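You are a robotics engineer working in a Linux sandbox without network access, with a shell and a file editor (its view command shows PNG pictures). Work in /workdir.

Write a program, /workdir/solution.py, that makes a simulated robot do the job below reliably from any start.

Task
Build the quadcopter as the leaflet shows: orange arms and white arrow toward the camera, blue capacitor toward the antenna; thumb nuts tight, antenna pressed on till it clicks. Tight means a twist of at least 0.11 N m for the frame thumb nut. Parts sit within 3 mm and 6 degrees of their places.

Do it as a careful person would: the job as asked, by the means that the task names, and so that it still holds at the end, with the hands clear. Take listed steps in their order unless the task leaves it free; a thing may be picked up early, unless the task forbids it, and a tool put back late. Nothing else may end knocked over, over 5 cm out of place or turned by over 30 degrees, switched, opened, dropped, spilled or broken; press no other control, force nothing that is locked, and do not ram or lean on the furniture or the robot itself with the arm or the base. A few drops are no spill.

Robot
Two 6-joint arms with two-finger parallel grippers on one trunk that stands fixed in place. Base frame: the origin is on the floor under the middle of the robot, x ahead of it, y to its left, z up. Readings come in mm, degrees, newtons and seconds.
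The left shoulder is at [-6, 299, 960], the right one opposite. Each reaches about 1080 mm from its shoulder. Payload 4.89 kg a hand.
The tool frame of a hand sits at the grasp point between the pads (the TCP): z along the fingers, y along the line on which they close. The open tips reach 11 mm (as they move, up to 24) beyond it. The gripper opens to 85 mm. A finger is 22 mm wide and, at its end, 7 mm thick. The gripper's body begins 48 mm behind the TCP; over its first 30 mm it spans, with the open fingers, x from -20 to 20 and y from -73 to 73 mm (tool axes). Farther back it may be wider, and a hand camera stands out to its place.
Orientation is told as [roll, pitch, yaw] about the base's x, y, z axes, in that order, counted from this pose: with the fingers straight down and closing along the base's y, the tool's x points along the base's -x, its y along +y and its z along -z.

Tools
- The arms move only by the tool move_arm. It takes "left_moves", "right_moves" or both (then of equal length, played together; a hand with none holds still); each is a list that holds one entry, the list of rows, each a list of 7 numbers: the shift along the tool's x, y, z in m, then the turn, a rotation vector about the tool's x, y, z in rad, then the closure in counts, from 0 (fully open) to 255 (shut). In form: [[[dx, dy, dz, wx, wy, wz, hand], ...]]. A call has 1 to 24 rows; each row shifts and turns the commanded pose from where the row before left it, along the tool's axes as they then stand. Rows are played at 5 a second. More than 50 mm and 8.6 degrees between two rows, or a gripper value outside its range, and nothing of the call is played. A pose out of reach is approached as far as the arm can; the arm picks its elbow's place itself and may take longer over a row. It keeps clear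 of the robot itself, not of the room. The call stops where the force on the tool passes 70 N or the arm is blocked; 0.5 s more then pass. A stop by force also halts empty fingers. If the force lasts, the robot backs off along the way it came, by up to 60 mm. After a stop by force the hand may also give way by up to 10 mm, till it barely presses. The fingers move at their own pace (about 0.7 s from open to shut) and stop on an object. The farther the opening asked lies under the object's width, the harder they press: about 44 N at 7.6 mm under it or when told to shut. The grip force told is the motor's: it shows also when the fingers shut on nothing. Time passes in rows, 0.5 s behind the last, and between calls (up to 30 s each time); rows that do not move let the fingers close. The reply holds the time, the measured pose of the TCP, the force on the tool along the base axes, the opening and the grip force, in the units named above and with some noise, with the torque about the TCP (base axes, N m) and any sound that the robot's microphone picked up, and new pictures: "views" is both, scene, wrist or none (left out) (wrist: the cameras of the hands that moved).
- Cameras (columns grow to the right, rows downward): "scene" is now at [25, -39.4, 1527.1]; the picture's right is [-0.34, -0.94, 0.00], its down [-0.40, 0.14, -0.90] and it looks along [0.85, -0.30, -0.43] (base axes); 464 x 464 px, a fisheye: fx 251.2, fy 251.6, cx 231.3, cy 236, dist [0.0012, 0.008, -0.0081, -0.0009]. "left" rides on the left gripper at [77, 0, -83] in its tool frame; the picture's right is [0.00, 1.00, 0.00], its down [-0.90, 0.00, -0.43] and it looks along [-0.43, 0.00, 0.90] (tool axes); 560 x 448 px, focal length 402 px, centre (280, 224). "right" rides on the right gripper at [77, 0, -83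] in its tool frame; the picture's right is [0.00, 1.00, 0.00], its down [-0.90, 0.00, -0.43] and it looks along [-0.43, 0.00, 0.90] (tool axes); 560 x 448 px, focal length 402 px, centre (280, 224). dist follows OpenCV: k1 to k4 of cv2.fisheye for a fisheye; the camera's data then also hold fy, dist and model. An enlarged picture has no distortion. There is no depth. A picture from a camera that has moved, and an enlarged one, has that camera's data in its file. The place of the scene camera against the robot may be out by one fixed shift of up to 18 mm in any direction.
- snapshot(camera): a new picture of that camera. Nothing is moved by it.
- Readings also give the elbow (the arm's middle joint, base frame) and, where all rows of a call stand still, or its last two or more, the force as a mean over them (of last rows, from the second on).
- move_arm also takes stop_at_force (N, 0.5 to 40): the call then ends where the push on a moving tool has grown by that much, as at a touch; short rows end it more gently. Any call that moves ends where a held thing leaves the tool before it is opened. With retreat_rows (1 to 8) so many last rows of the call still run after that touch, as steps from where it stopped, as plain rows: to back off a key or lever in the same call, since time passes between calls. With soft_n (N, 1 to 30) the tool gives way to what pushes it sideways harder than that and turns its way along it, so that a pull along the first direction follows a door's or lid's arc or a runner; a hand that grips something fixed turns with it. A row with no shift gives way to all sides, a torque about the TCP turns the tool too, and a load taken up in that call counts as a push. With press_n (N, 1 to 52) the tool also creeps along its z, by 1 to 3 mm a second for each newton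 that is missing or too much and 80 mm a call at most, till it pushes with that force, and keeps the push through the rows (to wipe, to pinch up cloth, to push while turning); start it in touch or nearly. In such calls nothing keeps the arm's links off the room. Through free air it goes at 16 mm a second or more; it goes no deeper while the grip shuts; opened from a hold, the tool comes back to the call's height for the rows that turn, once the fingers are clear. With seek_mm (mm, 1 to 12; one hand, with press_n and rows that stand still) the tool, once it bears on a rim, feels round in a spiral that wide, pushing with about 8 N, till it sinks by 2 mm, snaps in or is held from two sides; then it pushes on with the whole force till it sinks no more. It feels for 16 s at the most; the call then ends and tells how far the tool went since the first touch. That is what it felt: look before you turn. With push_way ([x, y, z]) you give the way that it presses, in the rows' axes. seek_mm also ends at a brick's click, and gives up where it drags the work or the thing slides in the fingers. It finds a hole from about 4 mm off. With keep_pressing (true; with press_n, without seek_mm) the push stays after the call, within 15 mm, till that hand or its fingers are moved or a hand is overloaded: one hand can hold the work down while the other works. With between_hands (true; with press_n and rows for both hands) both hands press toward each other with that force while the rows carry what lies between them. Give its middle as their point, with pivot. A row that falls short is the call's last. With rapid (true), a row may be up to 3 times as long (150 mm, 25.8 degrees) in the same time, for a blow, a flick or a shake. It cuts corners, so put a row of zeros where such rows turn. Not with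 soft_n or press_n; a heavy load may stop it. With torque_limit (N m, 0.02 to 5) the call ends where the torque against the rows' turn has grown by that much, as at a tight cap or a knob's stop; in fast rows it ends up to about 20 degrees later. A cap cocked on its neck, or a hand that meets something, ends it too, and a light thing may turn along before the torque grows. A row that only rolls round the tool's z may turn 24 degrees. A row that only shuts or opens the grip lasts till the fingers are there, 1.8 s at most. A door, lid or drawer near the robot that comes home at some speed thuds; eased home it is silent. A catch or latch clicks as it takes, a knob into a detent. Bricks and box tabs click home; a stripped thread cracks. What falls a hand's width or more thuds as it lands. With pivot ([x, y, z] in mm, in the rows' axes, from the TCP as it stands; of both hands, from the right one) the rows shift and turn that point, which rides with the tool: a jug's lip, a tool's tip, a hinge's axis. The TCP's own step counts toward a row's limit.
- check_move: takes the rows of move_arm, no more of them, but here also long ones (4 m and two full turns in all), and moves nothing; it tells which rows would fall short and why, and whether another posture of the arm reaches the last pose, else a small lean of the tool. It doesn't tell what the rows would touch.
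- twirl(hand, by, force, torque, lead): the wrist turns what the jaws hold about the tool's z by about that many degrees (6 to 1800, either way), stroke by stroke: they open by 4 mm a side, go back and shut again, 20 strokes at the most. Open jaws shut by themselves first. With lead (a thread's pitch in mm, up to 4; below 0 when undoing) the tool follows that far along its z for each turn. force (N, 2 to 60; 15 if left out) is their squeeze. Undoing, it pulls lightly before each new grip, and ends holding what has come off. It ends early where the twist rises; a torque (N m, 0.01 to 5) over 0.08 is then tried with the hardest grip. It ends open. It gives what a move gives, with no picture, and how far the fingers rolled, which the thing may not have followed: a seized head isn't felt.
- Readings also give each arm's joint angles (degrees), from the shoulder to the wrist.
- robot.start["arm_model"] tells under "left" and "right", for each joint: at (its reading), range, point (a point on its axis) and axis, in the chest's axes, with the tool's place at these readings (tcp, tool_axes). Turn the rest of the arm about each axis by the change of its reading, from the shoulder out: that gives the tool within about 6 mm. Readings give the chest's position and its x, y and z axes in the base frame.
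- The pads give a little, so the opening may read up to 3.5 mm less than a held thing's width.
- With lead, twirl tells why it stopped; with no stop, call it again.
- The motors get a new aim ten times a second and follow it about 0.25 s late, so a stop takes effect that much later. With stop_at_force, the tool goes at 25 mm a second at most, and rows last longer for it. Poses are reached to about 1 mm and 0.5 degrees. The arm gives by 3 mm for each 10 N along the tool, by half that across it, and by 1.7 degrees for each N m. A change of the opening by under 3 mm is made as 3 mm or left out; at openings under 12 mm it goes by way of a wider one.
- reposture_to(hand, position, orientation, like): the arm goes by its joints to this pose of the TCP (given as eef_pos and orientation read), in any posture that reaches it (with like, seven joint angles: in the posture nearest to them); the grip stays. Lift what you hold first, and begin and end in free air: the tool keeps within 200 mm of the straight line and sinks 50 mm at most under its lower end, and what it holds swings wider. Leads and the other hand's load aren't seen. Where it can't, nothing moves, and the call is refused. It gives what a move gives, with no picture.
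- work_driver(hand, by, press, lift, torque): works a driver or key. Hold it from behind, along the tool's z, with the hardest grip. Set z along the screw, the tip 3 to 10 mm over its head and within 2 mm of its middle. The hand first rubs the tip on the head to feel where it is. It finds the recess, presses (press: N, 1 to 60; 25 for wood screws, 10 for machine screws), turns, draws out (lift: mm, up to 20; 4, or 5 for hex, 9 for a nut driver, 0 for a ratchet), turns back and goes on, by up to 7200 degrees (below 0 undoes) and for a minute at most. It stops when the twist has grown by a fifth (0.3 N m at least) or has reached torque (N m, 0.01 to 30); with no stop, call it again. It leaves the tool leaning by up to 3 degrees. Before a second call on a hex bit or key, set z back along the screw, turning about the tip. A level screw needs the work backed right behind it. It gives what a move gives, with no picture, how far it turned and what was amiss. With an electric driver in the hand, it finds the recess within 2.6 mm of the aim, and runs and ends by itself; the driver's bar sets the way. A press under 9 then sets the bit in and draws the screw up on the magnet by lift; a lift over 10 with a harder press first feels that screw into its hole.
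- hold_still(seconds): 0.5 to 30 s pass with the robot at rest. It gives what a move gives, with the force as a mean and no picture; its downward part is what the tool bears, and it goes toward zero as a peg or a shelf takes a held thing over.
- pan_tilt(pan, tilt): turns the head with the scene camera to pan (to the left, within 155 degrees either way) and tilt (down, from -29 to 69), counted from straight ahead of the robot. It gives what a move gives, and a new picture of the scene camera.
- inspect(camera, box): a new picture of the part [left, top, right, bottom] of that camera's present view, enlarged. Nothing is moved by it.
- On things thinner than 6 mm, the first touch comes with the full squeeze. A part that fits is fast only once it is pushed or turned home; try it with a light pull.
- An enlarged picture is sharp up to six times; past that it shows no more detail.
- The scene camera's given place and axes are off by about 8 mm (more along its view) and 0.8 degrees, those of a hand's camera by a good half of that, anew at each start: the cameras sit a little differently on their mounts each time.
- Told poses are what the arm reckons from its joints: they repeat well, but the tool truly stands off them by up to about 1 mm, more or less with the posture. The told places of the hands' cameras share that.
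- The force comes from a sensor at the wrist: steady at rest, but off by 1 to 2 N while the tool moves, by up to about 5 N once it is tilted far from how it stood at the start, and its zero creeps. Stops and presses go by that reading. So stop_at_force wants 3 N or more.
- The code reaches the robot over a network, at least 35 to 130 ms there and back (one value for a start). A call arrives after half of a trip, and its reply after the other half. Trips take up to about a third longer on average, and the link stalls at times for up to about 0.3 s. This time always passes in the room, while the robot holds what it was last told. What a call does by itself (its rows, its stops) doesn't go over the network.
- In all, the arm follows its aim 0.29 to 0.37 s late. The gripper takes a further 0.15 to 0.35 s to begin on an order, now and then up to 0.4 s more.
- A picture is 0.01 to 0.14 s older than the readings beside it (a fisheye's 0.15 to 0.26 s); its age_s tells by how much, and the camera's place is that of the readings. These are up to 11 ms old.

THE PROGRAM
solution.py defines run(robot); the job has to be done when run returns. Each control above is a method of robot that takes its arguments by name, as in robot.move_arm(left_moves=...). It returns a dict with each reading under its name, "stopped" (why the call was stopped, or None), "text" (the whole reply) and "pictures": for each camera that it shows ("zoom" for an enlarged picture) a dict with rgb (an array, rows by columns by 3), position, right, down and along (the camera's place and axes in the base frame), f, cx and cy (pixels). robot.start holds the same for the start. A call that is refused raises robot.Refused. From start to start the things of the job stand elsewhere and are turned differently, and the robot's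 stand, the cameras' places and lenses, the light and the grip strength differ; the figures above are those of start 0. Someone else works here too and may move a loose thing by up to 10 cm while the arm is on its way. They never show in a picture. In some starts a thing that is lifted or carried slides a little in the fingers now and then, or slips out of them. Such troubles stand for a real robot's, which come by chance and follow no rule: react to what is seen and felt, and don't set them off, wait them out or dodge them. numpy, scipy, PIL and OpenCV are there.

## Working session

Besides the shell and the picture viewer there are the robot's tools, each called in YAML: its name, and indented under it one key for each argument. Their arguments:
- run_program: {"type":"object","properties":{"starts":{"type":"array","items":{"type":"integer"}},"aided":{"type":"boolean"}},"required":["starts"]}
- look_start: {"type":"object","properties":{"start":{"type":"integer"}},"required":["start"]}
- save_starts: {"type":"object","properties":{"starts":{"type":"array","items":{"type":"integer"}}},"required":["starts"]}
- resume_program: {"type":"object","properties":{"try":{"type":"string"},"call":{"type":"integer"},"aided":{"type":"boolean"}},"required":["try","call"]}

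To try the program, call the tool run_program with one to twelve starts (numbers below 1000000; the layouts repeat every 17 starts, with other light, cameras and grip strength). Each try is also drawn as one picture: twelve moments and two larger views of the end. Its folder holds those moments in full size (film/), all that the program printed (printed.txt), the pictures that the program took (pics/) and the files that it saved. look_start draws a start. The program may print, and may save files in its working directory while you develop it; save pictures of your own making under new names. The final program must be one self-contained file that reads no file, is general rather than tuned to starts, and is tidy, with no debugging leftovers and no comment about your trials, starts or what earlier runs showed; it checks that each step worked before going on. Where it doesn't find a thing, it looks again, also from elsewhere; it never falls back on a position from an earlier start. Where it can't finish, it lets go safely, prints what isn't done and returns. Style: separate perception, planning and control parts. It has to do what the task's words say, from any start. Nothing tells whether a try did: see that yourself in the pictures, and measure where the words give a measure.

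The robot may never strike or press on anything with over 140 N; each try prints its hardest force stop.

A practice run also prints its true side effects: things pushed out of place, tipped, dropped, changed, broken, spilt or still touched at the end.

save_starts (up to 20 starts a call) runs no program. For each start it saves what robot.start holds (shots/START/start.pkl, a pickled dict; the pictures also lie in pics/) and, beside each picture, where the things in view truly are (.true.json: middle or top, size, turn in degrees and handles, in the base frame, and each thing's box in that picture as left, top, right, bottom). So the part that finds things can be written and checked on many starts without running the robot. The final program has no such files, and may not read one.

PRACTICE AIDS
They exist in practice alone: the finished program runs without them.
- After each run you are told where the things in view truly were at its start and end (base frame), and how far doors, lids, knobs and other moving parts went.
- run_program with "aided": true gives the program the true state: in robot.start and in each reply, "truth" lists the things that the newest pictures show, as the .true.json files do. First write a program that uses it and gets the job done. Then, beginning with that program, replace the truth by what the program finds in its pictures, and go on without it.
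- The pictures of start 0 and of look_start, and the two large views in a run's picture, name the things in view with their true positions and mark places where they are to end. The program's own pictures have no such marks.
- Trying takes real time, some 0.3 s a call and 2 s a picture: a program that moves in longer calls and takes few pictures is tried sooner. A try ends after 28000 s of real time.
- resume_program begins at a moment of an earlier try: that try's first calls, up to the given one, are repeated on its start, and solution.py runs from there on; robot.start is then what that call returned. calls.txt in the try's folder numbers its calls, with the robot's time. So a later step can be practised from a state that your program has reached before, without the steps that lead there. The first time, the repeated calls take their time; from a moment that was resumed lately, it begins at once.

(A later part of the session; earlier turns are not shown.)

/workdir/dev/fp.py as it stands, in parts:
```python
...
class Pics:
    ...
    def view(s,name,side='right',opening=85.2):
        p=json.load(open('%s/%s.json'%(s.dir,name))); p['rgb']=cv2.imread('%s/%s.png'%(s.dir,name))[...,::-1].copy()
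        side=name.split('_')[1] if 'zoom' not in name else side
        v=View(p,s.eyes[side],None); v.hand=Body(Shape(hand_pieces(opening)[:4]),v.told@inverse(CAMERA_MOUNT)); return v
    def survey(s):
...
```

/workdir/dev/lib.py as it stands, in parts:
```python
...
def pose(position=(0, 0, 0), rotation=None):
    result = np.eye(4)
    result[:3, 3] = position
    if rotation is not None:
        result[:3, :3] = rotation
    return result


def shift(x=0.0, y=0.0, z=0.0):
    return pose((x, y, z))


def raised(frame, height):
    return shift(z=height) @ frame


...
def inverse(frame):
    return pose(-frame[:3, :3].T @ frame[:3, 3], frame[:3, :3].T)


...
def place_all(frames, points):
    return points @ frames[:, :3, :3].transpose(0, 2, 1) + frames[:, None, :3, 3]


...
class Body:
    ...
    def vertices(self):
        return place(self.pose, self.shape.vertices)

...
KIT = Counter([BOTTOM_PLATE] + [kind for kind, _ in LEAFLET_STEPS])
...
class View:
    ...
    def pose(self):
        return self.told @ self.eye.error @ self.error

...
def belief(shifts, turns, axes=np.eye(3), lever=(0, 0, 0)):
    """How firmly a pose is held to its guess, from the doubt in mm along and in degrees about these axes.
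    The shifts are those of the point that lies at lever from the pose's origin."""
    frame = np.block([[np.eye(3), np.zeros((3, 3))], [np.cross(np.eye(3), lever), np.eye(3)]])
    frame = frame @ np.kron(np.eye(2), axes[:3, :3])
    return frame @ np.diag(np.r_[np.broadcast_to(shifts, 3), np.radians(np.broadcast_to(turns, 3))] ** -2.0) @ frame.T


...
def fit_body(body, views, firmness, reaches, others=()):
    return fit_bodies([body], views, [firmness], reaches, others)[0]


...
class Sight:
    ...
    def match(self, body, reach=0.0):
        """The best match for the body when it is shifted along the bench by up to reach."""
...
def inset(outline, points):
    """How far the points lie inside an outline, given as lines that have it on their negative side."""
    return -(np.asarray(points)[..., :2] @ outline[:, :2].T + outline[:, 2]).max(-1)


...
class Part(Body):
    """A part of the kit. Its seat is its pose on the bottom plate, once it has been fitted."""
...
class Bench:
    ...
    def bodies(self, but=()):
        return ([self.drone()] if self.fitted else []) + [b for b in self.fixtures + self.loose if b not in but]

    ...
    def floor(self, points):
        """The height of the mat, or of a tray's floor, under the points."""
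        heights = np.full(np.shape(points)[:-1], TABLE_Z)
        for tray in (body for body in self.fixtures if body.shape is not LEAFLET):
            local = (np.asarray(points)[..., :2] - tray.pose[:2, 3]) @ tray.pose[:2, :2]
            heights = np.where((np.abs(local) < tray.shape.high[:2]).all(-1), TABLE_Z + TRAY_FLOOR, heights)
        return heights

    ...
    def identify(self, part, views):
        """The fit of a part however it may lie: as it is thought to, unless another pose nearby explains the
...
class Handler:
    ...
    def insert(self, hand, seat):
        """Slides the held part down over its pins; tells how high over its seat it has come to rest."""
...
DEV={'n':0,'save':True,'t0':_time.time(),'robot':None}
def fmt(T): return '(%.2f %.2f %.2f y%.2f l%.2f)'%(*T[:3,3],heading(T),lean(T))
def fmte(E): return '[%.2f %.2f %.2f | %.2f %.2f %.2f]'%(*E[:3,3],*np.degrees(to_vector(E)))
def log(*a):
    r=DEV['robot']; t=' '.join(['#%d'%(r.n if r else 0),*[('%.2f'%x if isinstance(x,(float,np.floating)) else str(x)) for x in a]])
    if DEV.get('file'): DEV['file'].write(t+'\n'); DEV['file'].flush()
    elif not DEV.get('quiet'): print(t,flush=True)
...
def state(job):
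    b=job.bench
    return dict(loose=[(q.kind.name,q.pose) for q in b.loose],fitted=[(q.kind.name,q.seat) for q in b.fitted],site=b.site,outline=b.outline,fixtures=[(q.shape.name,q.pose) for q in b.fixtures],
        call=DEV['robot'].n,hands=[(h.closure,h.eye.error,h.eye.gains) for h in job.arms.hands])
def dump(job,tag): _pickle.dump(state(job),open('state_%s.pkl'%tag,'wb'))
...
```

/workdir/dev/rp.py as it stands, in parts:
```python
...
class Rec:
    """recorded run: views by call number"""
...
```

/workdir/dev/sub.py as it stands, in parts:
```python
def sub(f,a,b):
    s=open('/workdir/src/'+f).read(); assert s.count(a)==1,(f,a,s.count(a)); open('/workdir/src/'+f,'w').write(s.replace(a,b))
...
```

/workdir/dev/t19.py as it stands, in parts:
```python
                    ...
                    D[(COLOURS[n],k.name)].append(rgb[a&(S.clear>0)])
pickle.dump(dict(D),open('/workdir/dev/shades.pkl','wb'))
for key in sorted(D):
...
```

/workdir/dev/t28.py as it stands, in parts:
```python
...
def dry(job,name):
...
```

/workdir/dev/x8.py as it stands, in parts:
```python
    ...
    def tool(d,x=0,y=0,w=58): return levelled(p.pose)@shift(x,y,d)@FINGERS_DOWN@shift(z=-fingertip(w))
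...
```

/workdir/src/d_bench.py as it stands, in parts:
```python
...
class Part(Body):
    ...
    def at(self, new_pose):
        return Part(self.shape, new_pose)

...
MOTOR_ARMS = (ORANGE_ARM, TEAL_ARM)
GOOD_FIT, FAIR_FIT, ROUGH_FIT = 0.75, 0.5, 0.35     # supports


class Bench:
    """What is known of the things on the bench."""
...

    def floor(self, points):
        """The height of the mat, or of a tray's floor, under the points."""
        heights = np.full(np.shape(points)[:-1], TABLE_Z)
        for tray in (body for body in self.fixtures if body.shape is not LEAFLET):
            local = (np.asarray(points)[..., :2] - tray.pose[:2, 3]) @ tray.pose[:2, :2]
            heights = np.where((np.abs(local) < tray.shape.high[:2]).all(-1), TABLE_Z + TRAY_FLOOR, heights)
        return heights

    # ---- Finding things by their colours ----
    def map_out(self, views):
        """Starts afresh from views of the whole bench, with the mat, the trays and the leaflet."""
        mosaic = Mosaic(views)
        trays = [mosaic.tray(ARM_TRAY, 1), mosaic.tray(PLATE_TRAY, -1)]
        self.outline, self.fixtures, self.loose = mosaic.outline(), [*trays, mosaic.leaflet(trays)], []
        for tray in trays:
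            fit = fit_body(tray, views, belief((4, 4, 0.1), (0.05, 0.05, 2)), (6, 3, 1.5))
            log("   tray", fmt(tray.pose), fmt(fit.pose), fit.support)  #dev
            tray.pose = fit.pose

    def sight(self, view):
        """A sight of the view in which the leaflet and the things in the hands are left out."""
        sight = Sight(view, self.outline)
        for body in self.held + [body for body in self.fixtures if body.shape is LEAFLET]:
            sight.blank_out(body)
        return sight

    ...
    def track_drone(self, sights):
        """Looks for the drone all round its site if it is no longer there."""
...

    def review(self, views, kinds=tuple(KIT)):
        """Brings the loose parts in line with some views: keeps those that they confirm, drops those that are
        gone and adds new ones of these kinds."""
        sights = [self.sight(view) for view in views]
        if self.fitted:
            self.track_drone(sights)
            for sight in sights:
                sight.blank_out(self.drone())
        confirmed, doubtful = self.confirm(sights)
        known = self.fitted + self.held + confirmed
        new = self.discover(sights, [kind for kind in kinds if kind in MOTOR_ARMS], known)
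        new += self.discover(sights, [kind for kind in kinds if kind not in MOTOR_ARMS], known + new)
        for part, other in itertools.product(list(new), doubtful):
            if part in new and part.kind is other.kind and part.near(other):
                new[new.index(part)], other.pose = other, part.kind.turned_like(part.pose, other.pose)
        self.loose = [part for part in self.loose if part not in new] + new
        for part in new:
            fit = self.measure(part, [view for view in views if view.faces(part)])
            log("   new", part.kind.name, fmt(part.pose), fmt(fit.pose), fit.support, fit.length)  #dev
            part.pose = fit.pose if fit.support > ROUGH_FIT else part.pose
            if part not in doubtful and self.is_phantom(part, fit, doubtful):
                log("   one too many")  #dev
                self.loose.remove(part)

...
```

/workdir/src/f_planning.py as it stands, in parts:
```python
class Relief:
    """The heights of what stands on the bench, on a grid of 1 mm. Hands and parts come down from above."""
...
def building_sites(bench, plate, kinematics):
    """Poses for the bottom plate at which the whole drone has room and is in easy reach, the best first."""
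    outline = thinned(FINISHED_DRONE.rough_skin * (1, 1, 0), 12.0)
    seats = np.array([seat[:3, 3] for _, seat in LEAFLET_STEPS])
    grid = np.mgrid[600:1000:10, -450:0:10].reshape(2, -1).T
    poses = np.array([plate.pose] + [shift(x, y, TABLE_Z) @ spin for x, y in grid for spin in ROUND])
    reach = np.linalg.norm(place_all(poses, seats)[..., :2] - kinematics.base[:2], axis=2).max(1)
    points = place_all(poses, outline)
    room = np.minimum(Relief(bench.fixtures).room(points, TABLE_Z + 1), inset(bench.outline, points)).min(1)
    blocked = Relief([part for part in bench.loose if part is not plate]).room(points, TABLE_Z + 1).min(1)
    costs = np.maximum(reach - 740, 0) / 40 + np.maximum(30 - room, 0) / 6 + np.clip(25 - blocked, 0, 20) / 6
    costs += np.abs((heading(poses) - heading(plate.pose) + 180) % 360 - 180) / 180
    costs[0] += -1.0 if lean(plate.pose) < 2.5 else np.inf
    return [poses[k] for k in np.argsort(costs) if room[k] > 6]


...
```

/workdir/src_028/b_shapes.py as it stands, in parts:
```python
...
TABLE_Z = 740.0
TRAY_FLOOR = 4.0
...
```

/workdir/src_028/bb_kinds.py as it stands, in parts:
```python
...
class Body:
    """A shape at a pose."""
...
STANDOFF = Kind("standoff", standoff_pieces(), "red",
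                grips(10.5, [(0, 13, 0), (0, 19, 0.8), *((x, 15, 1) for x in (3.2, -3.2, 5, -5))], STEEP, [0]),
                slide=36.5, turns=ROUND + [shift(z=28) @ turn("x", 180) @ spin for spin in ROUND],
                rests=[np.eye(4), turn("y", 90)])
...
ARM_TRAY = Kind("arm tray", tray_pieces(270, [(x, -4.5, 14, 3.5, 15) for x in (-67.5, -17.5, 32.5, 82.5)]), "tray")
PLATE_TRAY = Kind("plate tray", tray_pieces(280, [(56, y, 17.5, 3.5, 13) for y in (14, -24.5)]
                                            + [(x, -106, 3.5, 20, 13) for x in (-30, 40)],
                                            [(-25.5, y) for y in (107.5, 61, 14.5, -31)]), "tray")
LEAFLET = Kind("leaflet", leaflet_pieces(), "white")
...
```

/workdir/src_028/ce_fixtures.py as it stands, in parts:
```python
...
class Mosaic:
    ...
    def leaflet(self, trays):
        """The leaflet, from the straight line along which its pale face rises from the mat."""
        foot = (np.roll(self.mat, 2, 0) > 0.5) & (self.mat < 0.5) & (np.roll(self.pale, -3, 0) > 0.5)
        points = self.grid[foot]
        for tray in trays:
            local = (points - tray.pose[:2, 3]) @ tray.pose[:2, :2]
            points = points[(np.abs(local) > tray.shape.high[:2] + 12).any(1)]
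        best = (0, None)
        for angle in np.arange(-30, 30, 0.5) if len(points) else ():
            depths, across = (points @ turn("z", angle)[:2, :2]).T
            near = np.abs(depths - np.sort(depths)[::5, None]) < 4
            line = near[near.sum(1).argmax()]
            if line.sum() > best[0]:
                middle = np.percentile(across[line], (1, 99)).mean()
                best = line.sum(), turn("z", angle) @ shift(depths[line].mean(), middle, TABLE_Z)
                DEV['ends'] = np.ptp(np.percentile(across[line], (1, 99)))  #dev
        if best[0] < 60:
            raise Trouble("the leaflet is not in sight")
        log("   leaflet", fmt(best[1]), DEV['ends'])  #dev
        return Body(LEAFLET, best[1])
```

View /workdir/pics/a.png

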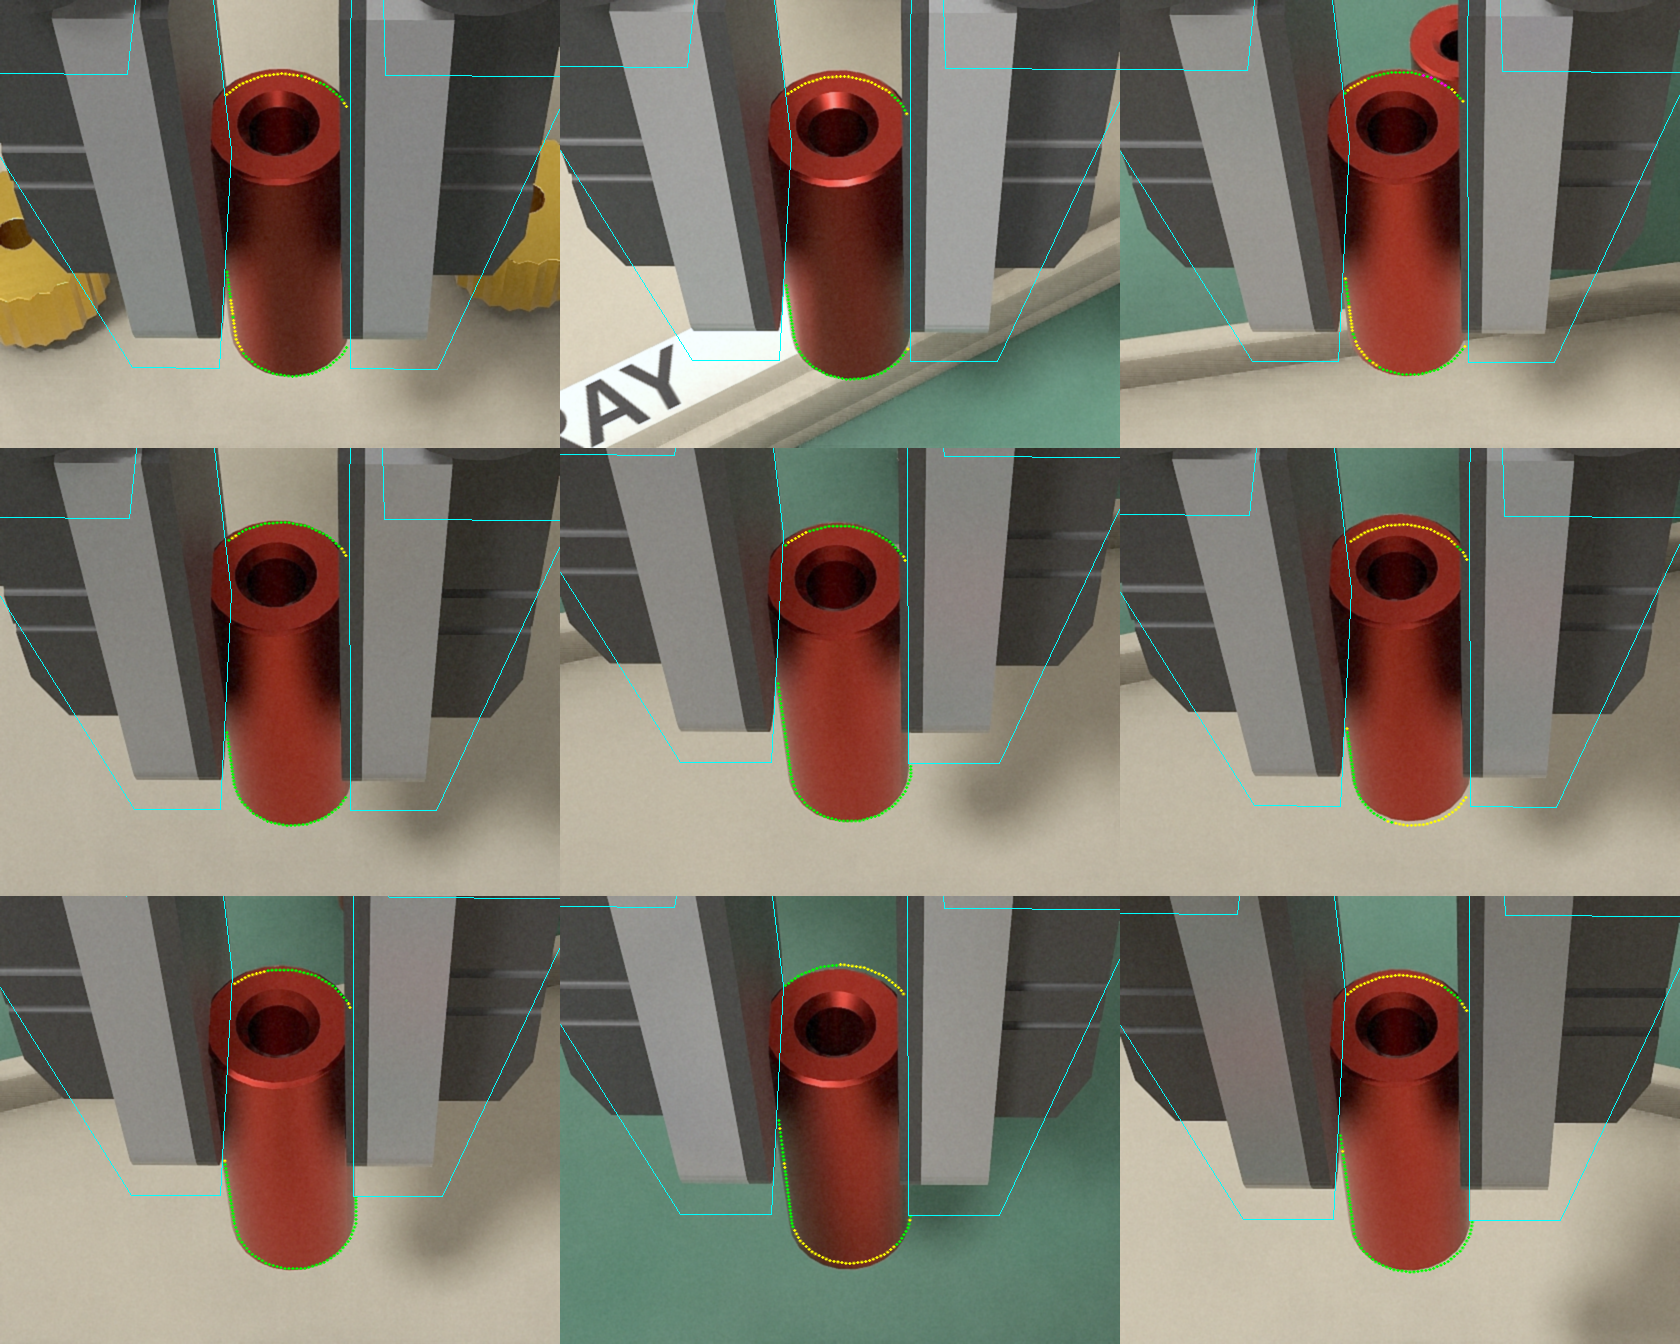

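```bash
cd /workdir; grep -n "STANDOFF" src/bb_kinds.py | head; cat > dev/t53.py <<'EOF'
from fp import *
class R: n=0
DEV['robot']=R(); DEV['quiet']=True
if not os.path.exists('/tmp/t53.pkl'):
    r=Pics('031_start216'); vs=r.survey(); pickle.dump((r.eyes,[f.pose for f in r.b.fixtures],r.b.outline),open('/tmp/t53.pkl','wb'))
r=Pics('031_start216'); b=r.b; r.eyes,ps,b.outline=pickle.load(open('/tmp/t53.pkl','rb')); b.fixtures=[Body(s,p) for s,p in zip((ARM_TRAY,PLATE_TRAY,LEAFLET),ps)]
print(sorted({(round(inverse(g.tool)[2,3],1),round(inverse(g.tool)[0,3],1),g.cost,g.plunge) for g in STANDOFF.grips if abs(g.tool[2,2])>0.999}))
for a,c,h in [(395,397,402),(421,423,428),(446,448,453),(472,474,479),(497,499,504),(523,525,530),(549,551,556),(574,576,583),(601,603,608)]:
    va,vc=r.view('%d_zoom'%a),r.view('%d_zoom'%c); out=[]
    vh=r.view('%d_zoom'%h); tool=vh.hand.pose; x,y=tool[:2,3]
    b.loose=[]; p=Part(STANDOFF,shift(x,y,b.floor(np.array([x,y])))); f=b.identify(p,[va,vc])
    for op in (8,9.5,11):
      for dz in (-1.5,0,1.5):
        vh=r.view('%d_zoom'%h,opening=op); ih=inverse(tool)@raised(f.pose,30+dz); ih[1,3]=0; p.pose=tool@ih
        g=fit_body(p,[vh],belief((0.7,0.4,0.4),(0.5,0.2,0.5),tool),(1.5,0.8,0.5),b.bodies()); out.append('%.2f'%g.support)
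    print(h,fmt(f.pose),out, json.load(open(r.dir+'/%d_zoom.json'%h))['age_s'])
EOF
python3 dev/t53.py; sed -n 372,392p runs/031_start216/calls.txt
```

```text
189:STANDOFF = Kind("standoff", standoff_pieces(), "red",
219:    *[(STANDOFF, shift(x, y, 18.5)) for x, y in STUDS],
[(np.float64(37.6), np.float64(0.0), 0.0, 0), (np.float64(39.6), np.float64(-5.0), 1.0, 0), (np.float64(39.6), np.float64(-3.2), 1.0, 0), (np.float64(39.6), np.float64(3.2), 1.0, 0), (np.float64(39.6), np.float64(5.0), 1.0, 0), (np.float64(43.6), np.float64(0.0), 0.8, 0)]
402 (659.95 -399.52 744.03 y2.85 l0.06) ['0.56', '1.00', '1.00', '0.61', '1.00', '1.00', '0.66', '0.59', '0.89'] 0.023
428 (642.72 -528.55 740.00 y14.18 l0.08) ['0.57', '1.00', '1.00', '0.61', '1.00', '1.00', '0.72', '0.76', '0.61'] 0.024
453 (854.24 -439.53 743.93 y-0.89 l0.05) ['0.58', '0.98', '0.95', '0.60', '0.91', '0.95', '0.80', '0.86', '0.59'] 0.034
479 (771.78 -395.08 744.04 y-1.46 l0.07) ['0.98', '1.00', '1.00', '0.97', '1.00', '1.00', '0.70', '0.90', '0.91'] 0.042
504 (829.73 -423.91 744.20 y-5.31 l0.07) ['0.71', '1.00', '1.00', '0.83', '1.00', '1.00', '0.62', '0.74', '0.80'] 0.027
530 (829.79 -424.38 744.17 y-2.45 l0.07) ['0.72', '1.00', '1.00', '0.70', '1.00', '1.00', '0.71', '0.64', '0.73'] 0.04
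556 (830.17 -424.57 743.97 y-6.59 l0.08) ['0.80', '1.00', '1.00', '0.74', '1.00', '1.00', '0.73', '0.75', '0.76'] 0.049
583 (893.06 -450.20 740.09 y0.12 l0.05) ['0.84', '1.00', '1.00', '0.92', '1.00', '1.00', '0.87', '0.91', '0.90'] 0.046
608 (830.97 -424.01 744.34 y-2.69 l0.07) ['0.69', '1.00', '1.00', '0.71', '1.00', '1.00', '0.53', '0.72', '0.91'] 0.045
372 708.5 s snapshot
373 711.5 s move_arm
374 711.5 s snapshot
375 714.5 s move_arm
376 714.5 s snapshot
377 720.6 s move_arm
378 721.4 s move_arm
379 721.5 s snapshot
380 721.7 s inspect
381 724.0 s move_arm
382 724.0 s inspect
383 726.8 s move_arm
384 729.8 s move_arm
385 731.1 s move_arm
386 732.7 s move_arm
387 732.8 s inspect
388 738.3 s move_arm
389 738.3 s inspect
390 740.4 s move_arm
391 742.2 s move_arm
392 743.5 s move_arm
```

```bash
cd /workdir; ls runs/029_start104 | grep -v "^o0\|state_" | head -20; grep -h "shut" runs/029_start*/log.txt runs/028_start*/log.txt | awk '$3>7 && $3<12{print $3}' | sort -n | uniq -c | tr '\n' ' '; grep -n "def inset" -A4 src/*.py; ls dev; sed -n 1,30p dev/t44.py
```

```text
calls.txt
film
film.png
log.txt
pics
printed.txt
replies.pkl
shows.pkl
solution.py
      9 9.90       3 10.30       6 10.40      10 10.50      19 10.80      12 10.90 src/cc_finding.py:184:def inset(outline, points):
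src/cc_finding.py-185-    """How far the points lie inside an outline, given as lines that have it on their negative side."""
src/cc_finding.py-186-    return -(np.asarray(points)[..., :2] @ outline[:, :2].T + outline[:, 2]).max(-1)
all17.py
ba0.py
begin.py
cal0.pkl
cal0b.pkl
cal0c.pkl
devtools.py
dimfit.py
dimfit2.py
draw.py
drops.py
explore_lib.py
floor.py
fp.py
left0.pkl
lg.sh
lib.py
look.py
lying_0.pkl
lying_1.pkl
m.py
mon.sh
mont.py
nolimit.py
off.py
par.sh
right0.pkl
rl.py
rp.py
shades.pkl
st.py
state_in.py
sub.py
sv.py
t1.py
t10.py
t11.py
t12.py
t13.py
t14.py
t15.py
t16.py
t17.py
t18.py
t19.py
t2.py
t20.py
t21.py
t22.py
t23.py
t24.py
t25.py
t26.py
t27.py
t28.py
t29.py
t3.py
t30.py
t31.py
t32.py
t33.py
t34.py
t35.py
t36.py
t37.py
t38.py
t39.py
t4.py
t40.py
t41.py
t42.py
t43.py
t44.py
t45.py
t46.py
t5.py
t50.py
t51.py
t52.py
t53.py
t6.py
t7.py
t8.py
t9.py
x1.py
x2.py
x3.py
x4.py
x5.py
x6.py
x7.py
x8.py
x_probe.py
import glob,re,sys
for f in sorted(glob.glob('/workdir/runs/02[2-9]*/log.txt')+glob.glob('/workdir/runs/03*/log.txt')):
    L=open(f).read().splitlines(); kind='?'
    for i,l in enumerate(L):
        m=re.match(r'#\d+ plan (.*?) (right|left)',l)
        if m: kind=m[1]
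        if 'slid?' in l:
            s0=float(L[i-1].split()[-2]); s1=float(l.split()[-2])
            if s1<=s0+0.12: continue
            nxt=[]
            for x in L[i+1:]:
                if ' plan ' in x: break
                if ' insert ' in x: nxt.append(' '.join(x.split('[')[0].split()[-4:]))
                if 'TROUBLE' in x: nxt.append(x[:50])
            print(f[14:25],L[i-1].split()[0],kind[:9],L[i-1].split('held')[1],'=>',l.split('slid?')[1],nxt)
```

```bash
cd /workdir; cat > dev/t54.py <<'EOF'
# peak memory by function in a dry run of the planner
from t28 import *
import tracemalloc,functools
peaks={}
def wrap(owner,name):
    f=getattr(owner,name)
    @functools.wraps(f)
    def g(*a,**k):
        cur,pk=tracemalloc.get_traced_memory(); peaks['_outer']=max(peaks.get('_outer',0),pk); tracemalloc.reset_peak()
        r=f(*a,**k); peaks[name]=max(peaks.get(name,0),tracemalloc.get_traced_memory()[1]-cur); return r
    setattr(owner,name,g)
for n in('building_sites','next_move','clearing'): wrap(lib,n)
r=Rec(sys.argv[1],0); r.state('survey'); tracemalloc.start(); dry(r.job,'x'); print({k:v>>20 for k,v in peaks.items()})
EOF
python3 dev/t54.py 029_start104 | cut -c1-300
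```

```text
x OK (790.00 -240.00 740.00 y90.00 l0.00) 23 51s R~ bottom c0.6 t0/0 p5 ->(790,-240,90) | R orange c1.6 t0/0 p5 | R orange c1.7 t13/15 p5 | R teal m c0.3 t1/0 p5 | R teal m c3.4 t29/30 p5 | R clamp  c0.6 t4/0 p5 | R speed  c0.6 t0/0 p5 | R~ flight c5.3 t0/0 p5 ->(860,-455,-75) | R flight c2.2 t0/0 p
{'_outer': 776, 'building_sites': 768, 'clearing': 0, 'next_move': 83}
```

```bash
cd /workdir; sed -n 1,186p src/cc_finding.py | grep -v "#dev"; sed -n 1,200p dev/devtools.py | cut -c1-200
```

```text
# ---- Finding things by their colours ----

COLOURS = [*SHADES, "metal", "bore"]
BLANK, UNTOLD = 255, COLOURS.index("green")     # in a sketch: nothing, and what cannot be told from the mat
REDDISH = ("red", "crimson", "orange")
PASSES_FOR = dict.fromkeys(REDDISH, REDDISH) | {"tray": ("tray", "white")}      # in the shade, or in glare


def colour_chances(rgb):
    """For each colour and pixel, the chance that the pixel shows that colour."""
    tones = tone(rgb) / np.float32((0.17, 0.11, 0.13))
    weights = []
    for shades in SHADES.values():
        gaps = [((tones - centre) ** 2).sum(-1) for centre in tone(shades) / np.float32((0.17, 0.11, 0.13))]
        weights.append((1 + np.min(gaps, 0) / 4) ** -4)
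    own = dict(zip(SHADES, weights / (np.sum(weights, 0) + 1e-3)))
    chances = {name: sum(own[n] for n in next((group for group in ALIKE if name in group), [name])) for name in own}
    chances["red"], chances["crimson"] = own["red"] + own["crimson"] / 2, own["crimson"] + own["red"] / 2
    return chances | dict.fromkeys(("metal", "bore"), 1 - chances["mat"] - chances["tray"])


def evenly_exposed(rgb):
    """The picture, brightened or darkened till the mat and the trays have their usual shades."""
    sample = rgb[::6, ::6]
    chances = colour_chances(sample)
    ratios = np.concatenate([sample[chances[name] > 0.8][:, 1] / SHADES[name][0][1] for name in ("mat", "tray")])
    return rgb / np.float32(np.percentile(ratios, 60)) if len(ratios) > 200 else rgb


def colour_gains(pictures):
    """The factors that take a camera's colour cast out, from the green of the mat in its pictures."""
    rgb = np.vstack([picture[::4, ::4].reshape(-1, 3) for picture in pictures]).astype(float)
    green = (rgb[:, 1] > 1.15 * rgb[:, 0]) & (rgb[:, 1] > rgb[:, 2]) & (rgb[:, 1] > 50)
    if green.sum() < 200:
        raise Trouble("the bench's mat is not in sight")
    gains = SHADES["mat"][0] / np.median(rgb[green], 0)
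    return gains / gains[1]


@dataclass
class Match:
    """How well a body explains a view, in shares of the body's area."""
    pose: np.ndarray
    area: float = 0.0       # in square mm
    in_sight: float = 0.0
    agreement: float = 0.0  # what has the body's colours
    bare: float = 0.0       # what shows the bare bench instead
    gain: float = 0.0       # the agreement that no known part accounts for, less what is bare
    key: float = 0.0        # the agreement within the pieces of its key colour

    @property
    def merit(self):
        return self.gain * self.area ** 0.75

    @property
    def present(self):
        return self.agreement - self.bare > 0.35 * self.in_sight

    @property
    def convincing(self):
        return self.in_sight > 0.5 and self.agreement - self.bare > 0.25 and self.gain > 0.15 and self.key > 0.3


class Sight:
    """A view sorted into colours at about a pixel per mm, and how much of it the known things explain."""

    def __init__(self, view, outline=None):
        self.view = view
        middle = view.on_plane(view.size / 2, TABLE_Z)
        self.scale = float(np.clip(np.linalg.norm(middle - view.pose[:3, 3]) / view.focal / 0.7, 0.1, 1))
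        rgb = cv2.resize(view.rgb, None, fx=self.scale, fy=self.scale, interpolation=cv2.INTER_AREA)
        self.chances = colour_chances(evenly_exposed(rgb))
        self.clear = cv2.resize(np.float32(~view.hand_mask(3)), rgb.shape[1::-1], interpolation=cv2.INTER_NEAREST)
        if outline is not None:
            pixels = np.stack(np.meshgrid(*map(np.arange, rgb.shape[1::-1])), -1)
            self.clear *= inset(outline, view.on_plane(self.to_view(pixels), TABLE_Z)) > 1
        self.bare = self.chances["mat"] + self.chances["tray"]
        self.open = self.clear.copy()      # what no known part explains
        self.found_patches = {}

    def to_view(self, pixels):
        return (pixels + 0.5) / self.scale - 0.5

    def project(self, points):
        return (self.view.project(points) + 0.5) * self.scale - 0.5

    def pixels_per_mm(self, point):
        return self.scale * self.view.focal / np.linalg.norm(point - self.view.pose[:3, 3], axis=-1)

    def sketch(self, body):
        """The body's colours as the view should show them, and the pixel of that picture's top left corner."""
        world = body.vertices()
        pixels = np.clip(self.project(world), -300, np.array(self.clear.shape[::-1]) + 300)
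        corner = np.floor(pixels.min(0)).astype(int)
        canvas = np.full((np.ceil(pixels.max(0)).astype(int) - corner + 1)[::-1], BLANK, np.uint8)
        points = np.int32((pixels - corner) * 8)
        starts = np.cumsum([0] + [len(piece.vertices) for piece in body.pieces])
        for k in np.argsort(np.maximum.reduceat(world[:, 2], starts[:-1]), kind="stable"):
            piece = body.pieces[k]
            rim = cv2.convexHull(points[starts[k]:starts[k + 1]])
            cv2.fillConvexPoly(canvas, rim, COLOURS.index(piece.colour), shift=3)
            for hole in piece.holes:
                if np.ptp(hole, axis=0).min() > 8:
                    rim = self.project(place(body.pose, at_height(hole, piece.high[2])))
                    cv2.fillConvexPoly(canvas, np.int32((rim - corner) * 8), BLANK, shift=3)
        return canvas, corner

    def claim(self, body):
        """Counts the body as known."""
        self.found_patches = {}
        canvas, corner = self.sketch(body)
        canvas = cut_out(canvas, -corner, self.clear.shape, BLANK)
        for number in np.unique(canvas[canvas != BLANK]):
            area = cv2.dilate(np.uint8(canvas == number), np.ones((3, 3), np.uint8)) > 0
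            colours = PASSES_FOR.get(COLOURS[number], [COLOURS[number]])
            self.open[area] *= np.clip(1 - 1.5 * sum(self.chances[colour][area] for colour in colours), 0, 1)

    def blank_out(self, body):
        canvas, corner = self.sketch(body)
        area = np.uint8(cut_out(canvas, -corner, self.clear.shape, BLANK) != BLANK)
        self.clear *= cv2.dilate(area, np.ones((7, 7), np.uint8)) == 0
        self.open *= self.clear

    def match(self, body, reach=0.0):
        """The best match for the body when it is shifted along the bench by up to reach."""
        canvas, corner = self.sketch(body)
        span = int(reach * self.pixels_per_mm(body.centre))
        corner, size = corner - span, np.add(canvas.shape, 2 * span)
        clear, unexplained, bare = (cut_out(image, corner, size) for image in (self.clear, self.open, self.bare))
        stencils = {COLOURS[n]: np.float32(canvas == n) for n in np.unique(canvas) if n not in (BLANK, UNTOLD)}
        if not stencils:
            return Match(body.pose)
        chances = {name: cut_out(self.chances[name], corner, size) for name in stencils}
        gains = sum(cv2.matchTemplate(chances[name] * unexplained - bare * clear, stencil, cv2.TM_CCORR)
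                    for name, stencil in stencils.items())
        row, column = np.unravel_index(np.argmax(gains), gains.shape)
        window = np.s_[row:row + canvas.shape[0], column:column + canvas.shape[1]]
        whole = sum(stencils.values())
        area, seen = whole.sum(), clear[window] * whole
        shares = {name: (chances[name][window] * stencil * seen).sum() for name, stencil in stencils.items()}
        key = getattr(body.shape, "key_colour", None)
        pixel = self.to_view(self.project(body.centre) + (column - span, row - span))
        moved = shift(*(self.view.on_plane(pixel, body.centre[2]) - body.centre)) @ body.pose
        return Match(moved, area / self.pixels_per_mm(body.centre) ** 2, seen.sum() / area, sum(shares.values()) / area,
                     (bare[window] * seen).sum() / area, gains[row, column] / area,
                     shares[key] / stencils[key].sum() if key in shares else 0.0)

    def best_match(self, shape, poses, reach, step):
        """The best match near any of the poses, whose headings lie that step apart."""
        matches = sorted((self.match(Body(shape, frame), reach) for frame in poses), key=lambda match: -match.merit)[:4]
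        while step > 2:
            step /= 2
            matches = [max(match, *(self.match(Body(shape, spun(match.pose, shape.centre, angle)), 3)
                                    for angle in (step, -step)), key=lambda match: match.merit) for match in matches]
        return max(matches, key=lambda match: match.merit)

    def patches(self, kind):
        """The pixels in the middles of the unexplained patches that have the kind's key colour."""
        colour = kind.key_colour
        if colour not in self.found_patches:
            mask = np.uint8(self.chances[colour] * self.open > 0.5)
            if colour == "black":
                mask = cv2.morphologyEx(mask, cv2.MORPH_OPEN, np.ones((5, 5), np.uint8))
            _, _, stats, middles = cv2.connectedComponentsWithStats(mask)
            middles = self.to_view(middles[1:])
            areas = stats[1:, cv2.CC_STAT_AREA] / self.pixels_per_mm(self.view.on_plane(middles, TABLE_Z)) ** 2
            self.found_patches[colour] = middles, areas
        middles, areas = self.found_patches[colour]
        return [tuple(middle) for middle in middles[areas > 15 + 0.05 * np.prod((kind.key.high - kind.key.low)[:2])]]


def cut_out(image, corner, size, fill=0):
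    """The part of the image with this top left corner (column, row) and size (rows, columns)."""
    result = np.full(size, fill, image.dtype)
    low, high = np.maximum(corner[::-1], 0), np.minimum(corner[::-1] + size, image.shape)
    if (high > low).all():
        (top, left), (bottom, right) = low - corner[::-1], high - corner[::-1]
        result[top:bottom, left:right] = image[low[0]:high[0], low[1]:high[1]]
    return result


def inset(outline, points):
    """How far the points lie inside an outline, given as lines that have it on their negative side."""
    return -(np.asarray(points)[..., :2] @ outline[:, :2].T + outline[:, 2]).max(-1)


# ---------------- development tools ----------------
import time as _time, pickle as _pickle
DEV={'n':0,'save':True,'t0':_time.time(),'robot':None}
def fmt(T): return '(%.2f %.2f %.2f y%.2f l%.2f)'%(*T[:3,3],heading(T),lean(T))
def fmte(E): return '[%.2f %.2f %.2f | %.2f %.2f %.2f]'%(*E[:3,3],*np.degrees(to_vector(E)))
def log(*a):
    r=DEV['robot']; t=' '.join(['#%d'%(r.n if r else 0),*[('%.2f'%x if isinstance(x,(float,np.floating)) else str(x)) for x in a]])
    if DEV.get('file'): DEV['file'].write(t+'\n'); DEV['file'].flush()
    elif not DEV.get('quiet'): print(t,flush=True)
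def overlay(view,bodies,others=(),scale=1,reach=1.0,hand=False,gamma=0.75):
    im=(255*(np.clip(view.rgb,0,255)/255)**gamma).astype(np.uint8)
    im=cv2.resize(im,None,fx=scale,fy=scale,interpolation=cv2.INTER_CUBIC)
    P=lambda p:tuple(int(round(x)) for x in ((p+0.5)*scale-0.5)*16)
    for b in bodies:
        c=expected_contour(view,b,[o for o in list(bodies)+list(others) if o is not b],spacing=4)
        if not len(c.points): continue
        t,f,cl=find_edges(view,b.pose,c,reach); m,_,_,ps=edge_terms(view,b.pose,c,t)
        for p,ff,mm,s in zip(view.project(place(b.pose,c.points)),f,m,ps):
            col=(255,0,255) if not ff else ((0,255,0) if abs(mm)<2.5*np.hypot(.12,.4*s) else (255,255,0))
            cv2.circle(im,P(p),14,col,-1,cv2.LINE_AA,4)
    if hand:
        for pc in view.hand.pieces:
            h=cv2.convexHull(np.clip(view.project(place(view.hand.pose,pc.vertices))*scale,-2e4,2e4).astype(np.int32)); cv2.polylines(im,[h],True,(0,255,255),1)
    return im
def show(tag,views,bodies,others=(),hand=False):
    if not DEV['save']: return
    r=DEV['robot']
    desc=lambda b:(getattr(b.shape,'name',None) or ('drone',[(q.kind.name,q.seat) for q in DEV['job'].bench.fitted]),b.pose)
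    _pickle.dump(dict(tag=tag,n=r.n,views=[(v.call,v.told,v.eye.error,v.eye.gains,v.hand.pose,v.opening) for v in views],bodies=[desc(b) for b in bodies],others=[desc(b) for b in others]),r.g); r.g.fl
    for i,v in enumerate(views):
        cv2.imwrite('o%04d_%s%d.jpg'%(r.n if r else 0,tag,i),overlay(v,bodies,others,hand=hand)[::-1,::-1,::-1])
class Spy:
    def __init__(s,robot):
        s.r=robot; s.start=robot.start; s.Refused=robot.Refused; s.n=0; s.time=0; DEV['robot']=s; s.f=open('replies.pkl','wb'); s.truth={}; s.g=open('shows.pkl','wb'); s.keep('start',{},robot.start); 
    def keep(s,name,kw,r):
        r=dict(r); r['pictures']={k:{**p,'rgb':cv2.imencode('.png',p['rgb'])[1]} for k,p in (r.get('pictures') or {}).items()}
        _pickle.dump((name,kw,r),s.f); s.f.flush()
    def __getattr__(s,name):
        def plain(**kw):
            r=getattr(s.r,name)(**kw); s.n+=1; s.keep(name,kw,r); s.truth=r.get('truth') or s.truth; s.time=r.get('time',s.time); return r
        def call(**kw):
            d=DEV.get('drop'); key=d and d[1].side+'_moves'
            if d and d[1].load and key in kw and s.time+0.2*(len(kw[key][0])-1)>d[0]:
                rows=kw[key][0]; k=max(0,int((d[0]-s.time)/0.2)); h=d[1]; c=int(255*(1-min(h.opening+9,85)/85.2)); DEV['drop']=None; DEV['drops']=DEV.get('drops',0)+1
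                rows=rows[:k]+[r[:6]+[c] for r in (rows[k:k+3]+[[0.]*7]*3)[:3]]
                plain(**{**kw,key:[rows[-24:] if len(rows)<=24 else rows[:21]+rows[-3:]]}); r=dict(plain(**{key:[[[0.]*6+[255]]]})); r['stopped']='DROPPED by harness'
                log('DROP',h.load.part.kind.name,'at',r[h.side+'_eef_pos'],'opening',r[h.side+'_gripper_width']); return r
            return plain(**kw)
        return call
    def lifting(s,hand):
        rng=np.random.default_rng(); p=DEV.get('p_drop',{}); p=p.get(hand.load.part.kind.name,p.get('*',0))*0.3**DEV.get('drops',0)
        DEV['drop']=(s.time+rng.uniform(1,DEV.get('t_drop',13)),hand) if rng.random()<p else None
NAMES={'bottom plate':BOTTOM_PLATE,'orange motor arm':ORANGE_ARM,'teal motor arm':TEAL_ARM,'standoff':STANDOFF,'clamp plate':CLAMP_PLATE,'speed controller board':SPEED_CONTROLLER,'flight controller bo
KN={k.name:k for k in [*NAMES.values(),ARM_TRAY,PLATE_TRAY,LEAFLET]}
def state(job):
    b=job.bench
    return dict(loose=[(q.kind.name,q.pose) for q in b.loose],fitted=[(q.kind.name,q.seat) for q in b.fitted],site=b.site,outline=b.outline,fixtures=[(q.shape.name,q.pose) for q in b.fixtures],
        call=DEV['robot'].n,hands=[(h.closure,h.eye.error,h.eye.gains) for h in job.arms.hands])
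def dump(job,tag): _pickle.dump(state(job),open('state_%s.pkl'%tag,'wb'))
def restore(job,d):
    b=job.bench; b.site=d['site']; b.outline=d['outline']; b.loose=[Part(KN[n],T) for n,T in d['loose']]; b.fixtures=[Body(KN[n],T) for n,T in d['fixtures']]
    for n,S in d['fitted']:
        p=Part(KN[n],S); b.loose.append(p); b.add_to_drone(p,S)
    for h,(c,e,g) in zip(job.arms.hands,d['hands']): h.closure,h.eye.error,h.eye.gains=c,e,g; h.kinematics.bench_ends=b.outline[np.abs(b.outline[:,1])>0.9]
def truth_of(part):
    c=[t for t in DEV['robot'].truth if NAMES.get(t['name']) is part.kind]
    if not c: return 'no truth'
    t=min(c,key=lambda t:np.linalg.norm(np.array(t['centre'])-part.centre)); p=360/len(part.kind.turns)
    return 'err %s yaw %.0f lean %.0f/%.0f'%((part.centre-t['centre']).round(1),0 if part.kind.round else (heading(part.pose)-t['yaw']+p/2)%p-p/2,lean(part.pose),t['tilt'])
```

```bash
cd /workdir; cp -r src src_031; python3 - <<'EOF'
import sys; sys.path.insert(0,'/workdir/dev')
from sub import *
sub('f_planning.py','''    points = place_all(poses, outline)
    room = np.minimum(Relief(bench.fixtures).room(points, TABLE_Z + 1), inset(bench.outline, points)).min(1)
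    blocked = Relief([part for part in bench.loose if part is not plate]).room(points, TABLE_Z + 1).min(1)
''','''    fixed, loose = Relief(bench.fixtures), Relief([part for part in bench.loose if part is not plate])
    room, blocked = np.zeros((2, len(poses)))
    for batch in np.array_split(np.arange(len(poses)), 20):
        points = place_all(poses[batch], outline)
        room[batch] = np.minimum(fixed.room(points, TABLE_Z + 1), inset(bench.outline, points)).min(1)
        blocked[batch] = loose.room(points, TABLE_Z + 1).min(1)
''')
sub('d_bench.py','''GOOD_FIT, FAIR_FIT, ROUGH_FIT = 0.75, 0.5, 0.35     # supports
''','''GOOD_FIT, FAIR_FIT, ROUGH_FIT = 0.75, 0.5, 0.35     # supports
TRAY_BELIEF = belief((4, 4, 0.1), (0.05, 0.05, 2))
TRAY_SHIFTS = sorted(itertools.product(range(-36, 37, 12), repeat=2), key=np.linalg.norm)
''')
sub('d_bench.py','''    def floor(self, points):
        """The height of the mat, or of a tray's floor, under the points."""
        heights = np.full(np.shape(points)[:-1], TABLE_Z)
        for tray in (body for body in self.fixtures if body.shape is not LEAFLET):
            local = (np.asarray(points)[..., :2] - tray.pose[:2, 3]) @ tray.pose[:2, :2]
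            heights = np.where((np.abs(local) < tray.shape.high[:2]).all(-1), TABLE_Z + TRAY_FLOOR, heights)
        return heights
''','''    def trays(self):
        return [body for body in self.fixtures if body.shape is not LEAFLET]

    def floor(self, points):
        """The height of the mat, or of a tray's floor, under the points."""
        return TABLE_Z + TRAY_FLOOR * np.any([tray.spans(points) for tray in self.trays()], axis=0)
''')
sub('d_bench.py','''            fit = fit_body(tray, views, belief((4, 4, 0.1), (0.05, 0.05, 2)), (6, 3, 1.5))
''','''            fit = fit_body(tray, views, TRAY_BELIEF, (6, 3, 1.5))
''')
sub('d_bench.py','''    def review(self, views, kinds=tuple(KIT)):
''','''    def track_tray(self, tray, sights):
        """Follows a tray that has been shifted, and takes the parts in it along."""
        views = [sight.view for sight in sights if sight.match(tray).in_sight > 0.2]
        for offset in TRAY_SHIFTS if views else ():
            guess = tray.at(shift(*offset) @ tray.pose)
            fit = fit_body(guess, views, TRAY_BELIEF, (8, 3, 1.5), self.held + self.loose)
            log("   tray?", offset, fmte(inverse(tray.pose) @ fit.pose), fit.support, fit.length) if DEV.get('v') else 0  #dev
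            if fit.support > GOOD_FIT:
                if fit.length > 100 and np.abs(tray.at(fit.pose).vertices() - tray.vertices()).max() > 2.5:
                    log("   TRAY MOVED", fmt(tray.pose), fmt(fit.pose), fit.support, fit.length)  #dev
                    for body in [part for part in self.loose if tray.spans(part.centre)] + [tray]:
                        body.pose = fit.pose @ inverse(tray.pose) @ body.pose
                return
        log("   tray not confirmed") if views else 0  #dev

    def review(self, views, kinds=tuple(KIT)):
''')
sub('d_bench.py','''        sights = [self.sight(view) for view in views]
        if self.fitted:
            self.track_drone(sights)
''','''        sights = [self.sight(view) for view in views]
        for tray in self.trays():
            self.track_tray(tray, sights)
        if self.fitted:
            self.track_drone(sights)
''')
sub('ce_fixtures.py','''            local = (points - tray.pose[:2, 3]) @ tray.pose[:2, :2]
            points = points[(np.abs(local) > tray.shape.high[:2] + 12).any(1)]
''','''            points = points[~tray.spans(points, 12)]
''')
EOF
grep -n "class Body" -A32 src/b_shapes.py
```

```text
(no output)
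```

```bash
cd /workdir; grep -n "class Body" -A36 src/bb_kinds.py
```

```text
23:class Body:
24-    """A shape at a pose."""
25-    shape: Shape
26-    pose: np.ndarray
27-
28-    @property
29-    def pieces(self):
30-        return self.shape.pieces
31-
32-    @property
33-    def centre(self):
34-        return place(self.pose, self.shape.centre)
35-
36-    def at(self, new_pose):
37-        return Body(self.shape, new_pose)
38-
39-    def vertices(self):
40-        return place(self.pose, self.shape.vertices)
41-
42-    def crossed_by(self, origin, rays):
43-        """Whether any of the unit rays, given in the body's frame, comes near it."""
44-        offset = self.shape.centre - origin
45-        return bool(((rays @ offset) ** 2 >= offset @ offset - self.shape.radius ** 2).any())
46-
47-
48-# ======================================================================================================
49-# The kit: how each part is gripped, how it may lie, and where it goes
50-# ======================================================================================================
51-
52-@dataclass(eq=False)
53-class Grip:
54-    tool: np.ndarray    # the tool's pose in the part's frame
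55-    width: float
56-    cost: float
57-    fits: bool          # whether the part can be fitted with it, or only moved
58-    plunge: float       # how much farther the fingers go down if they meet nothing
59-
```

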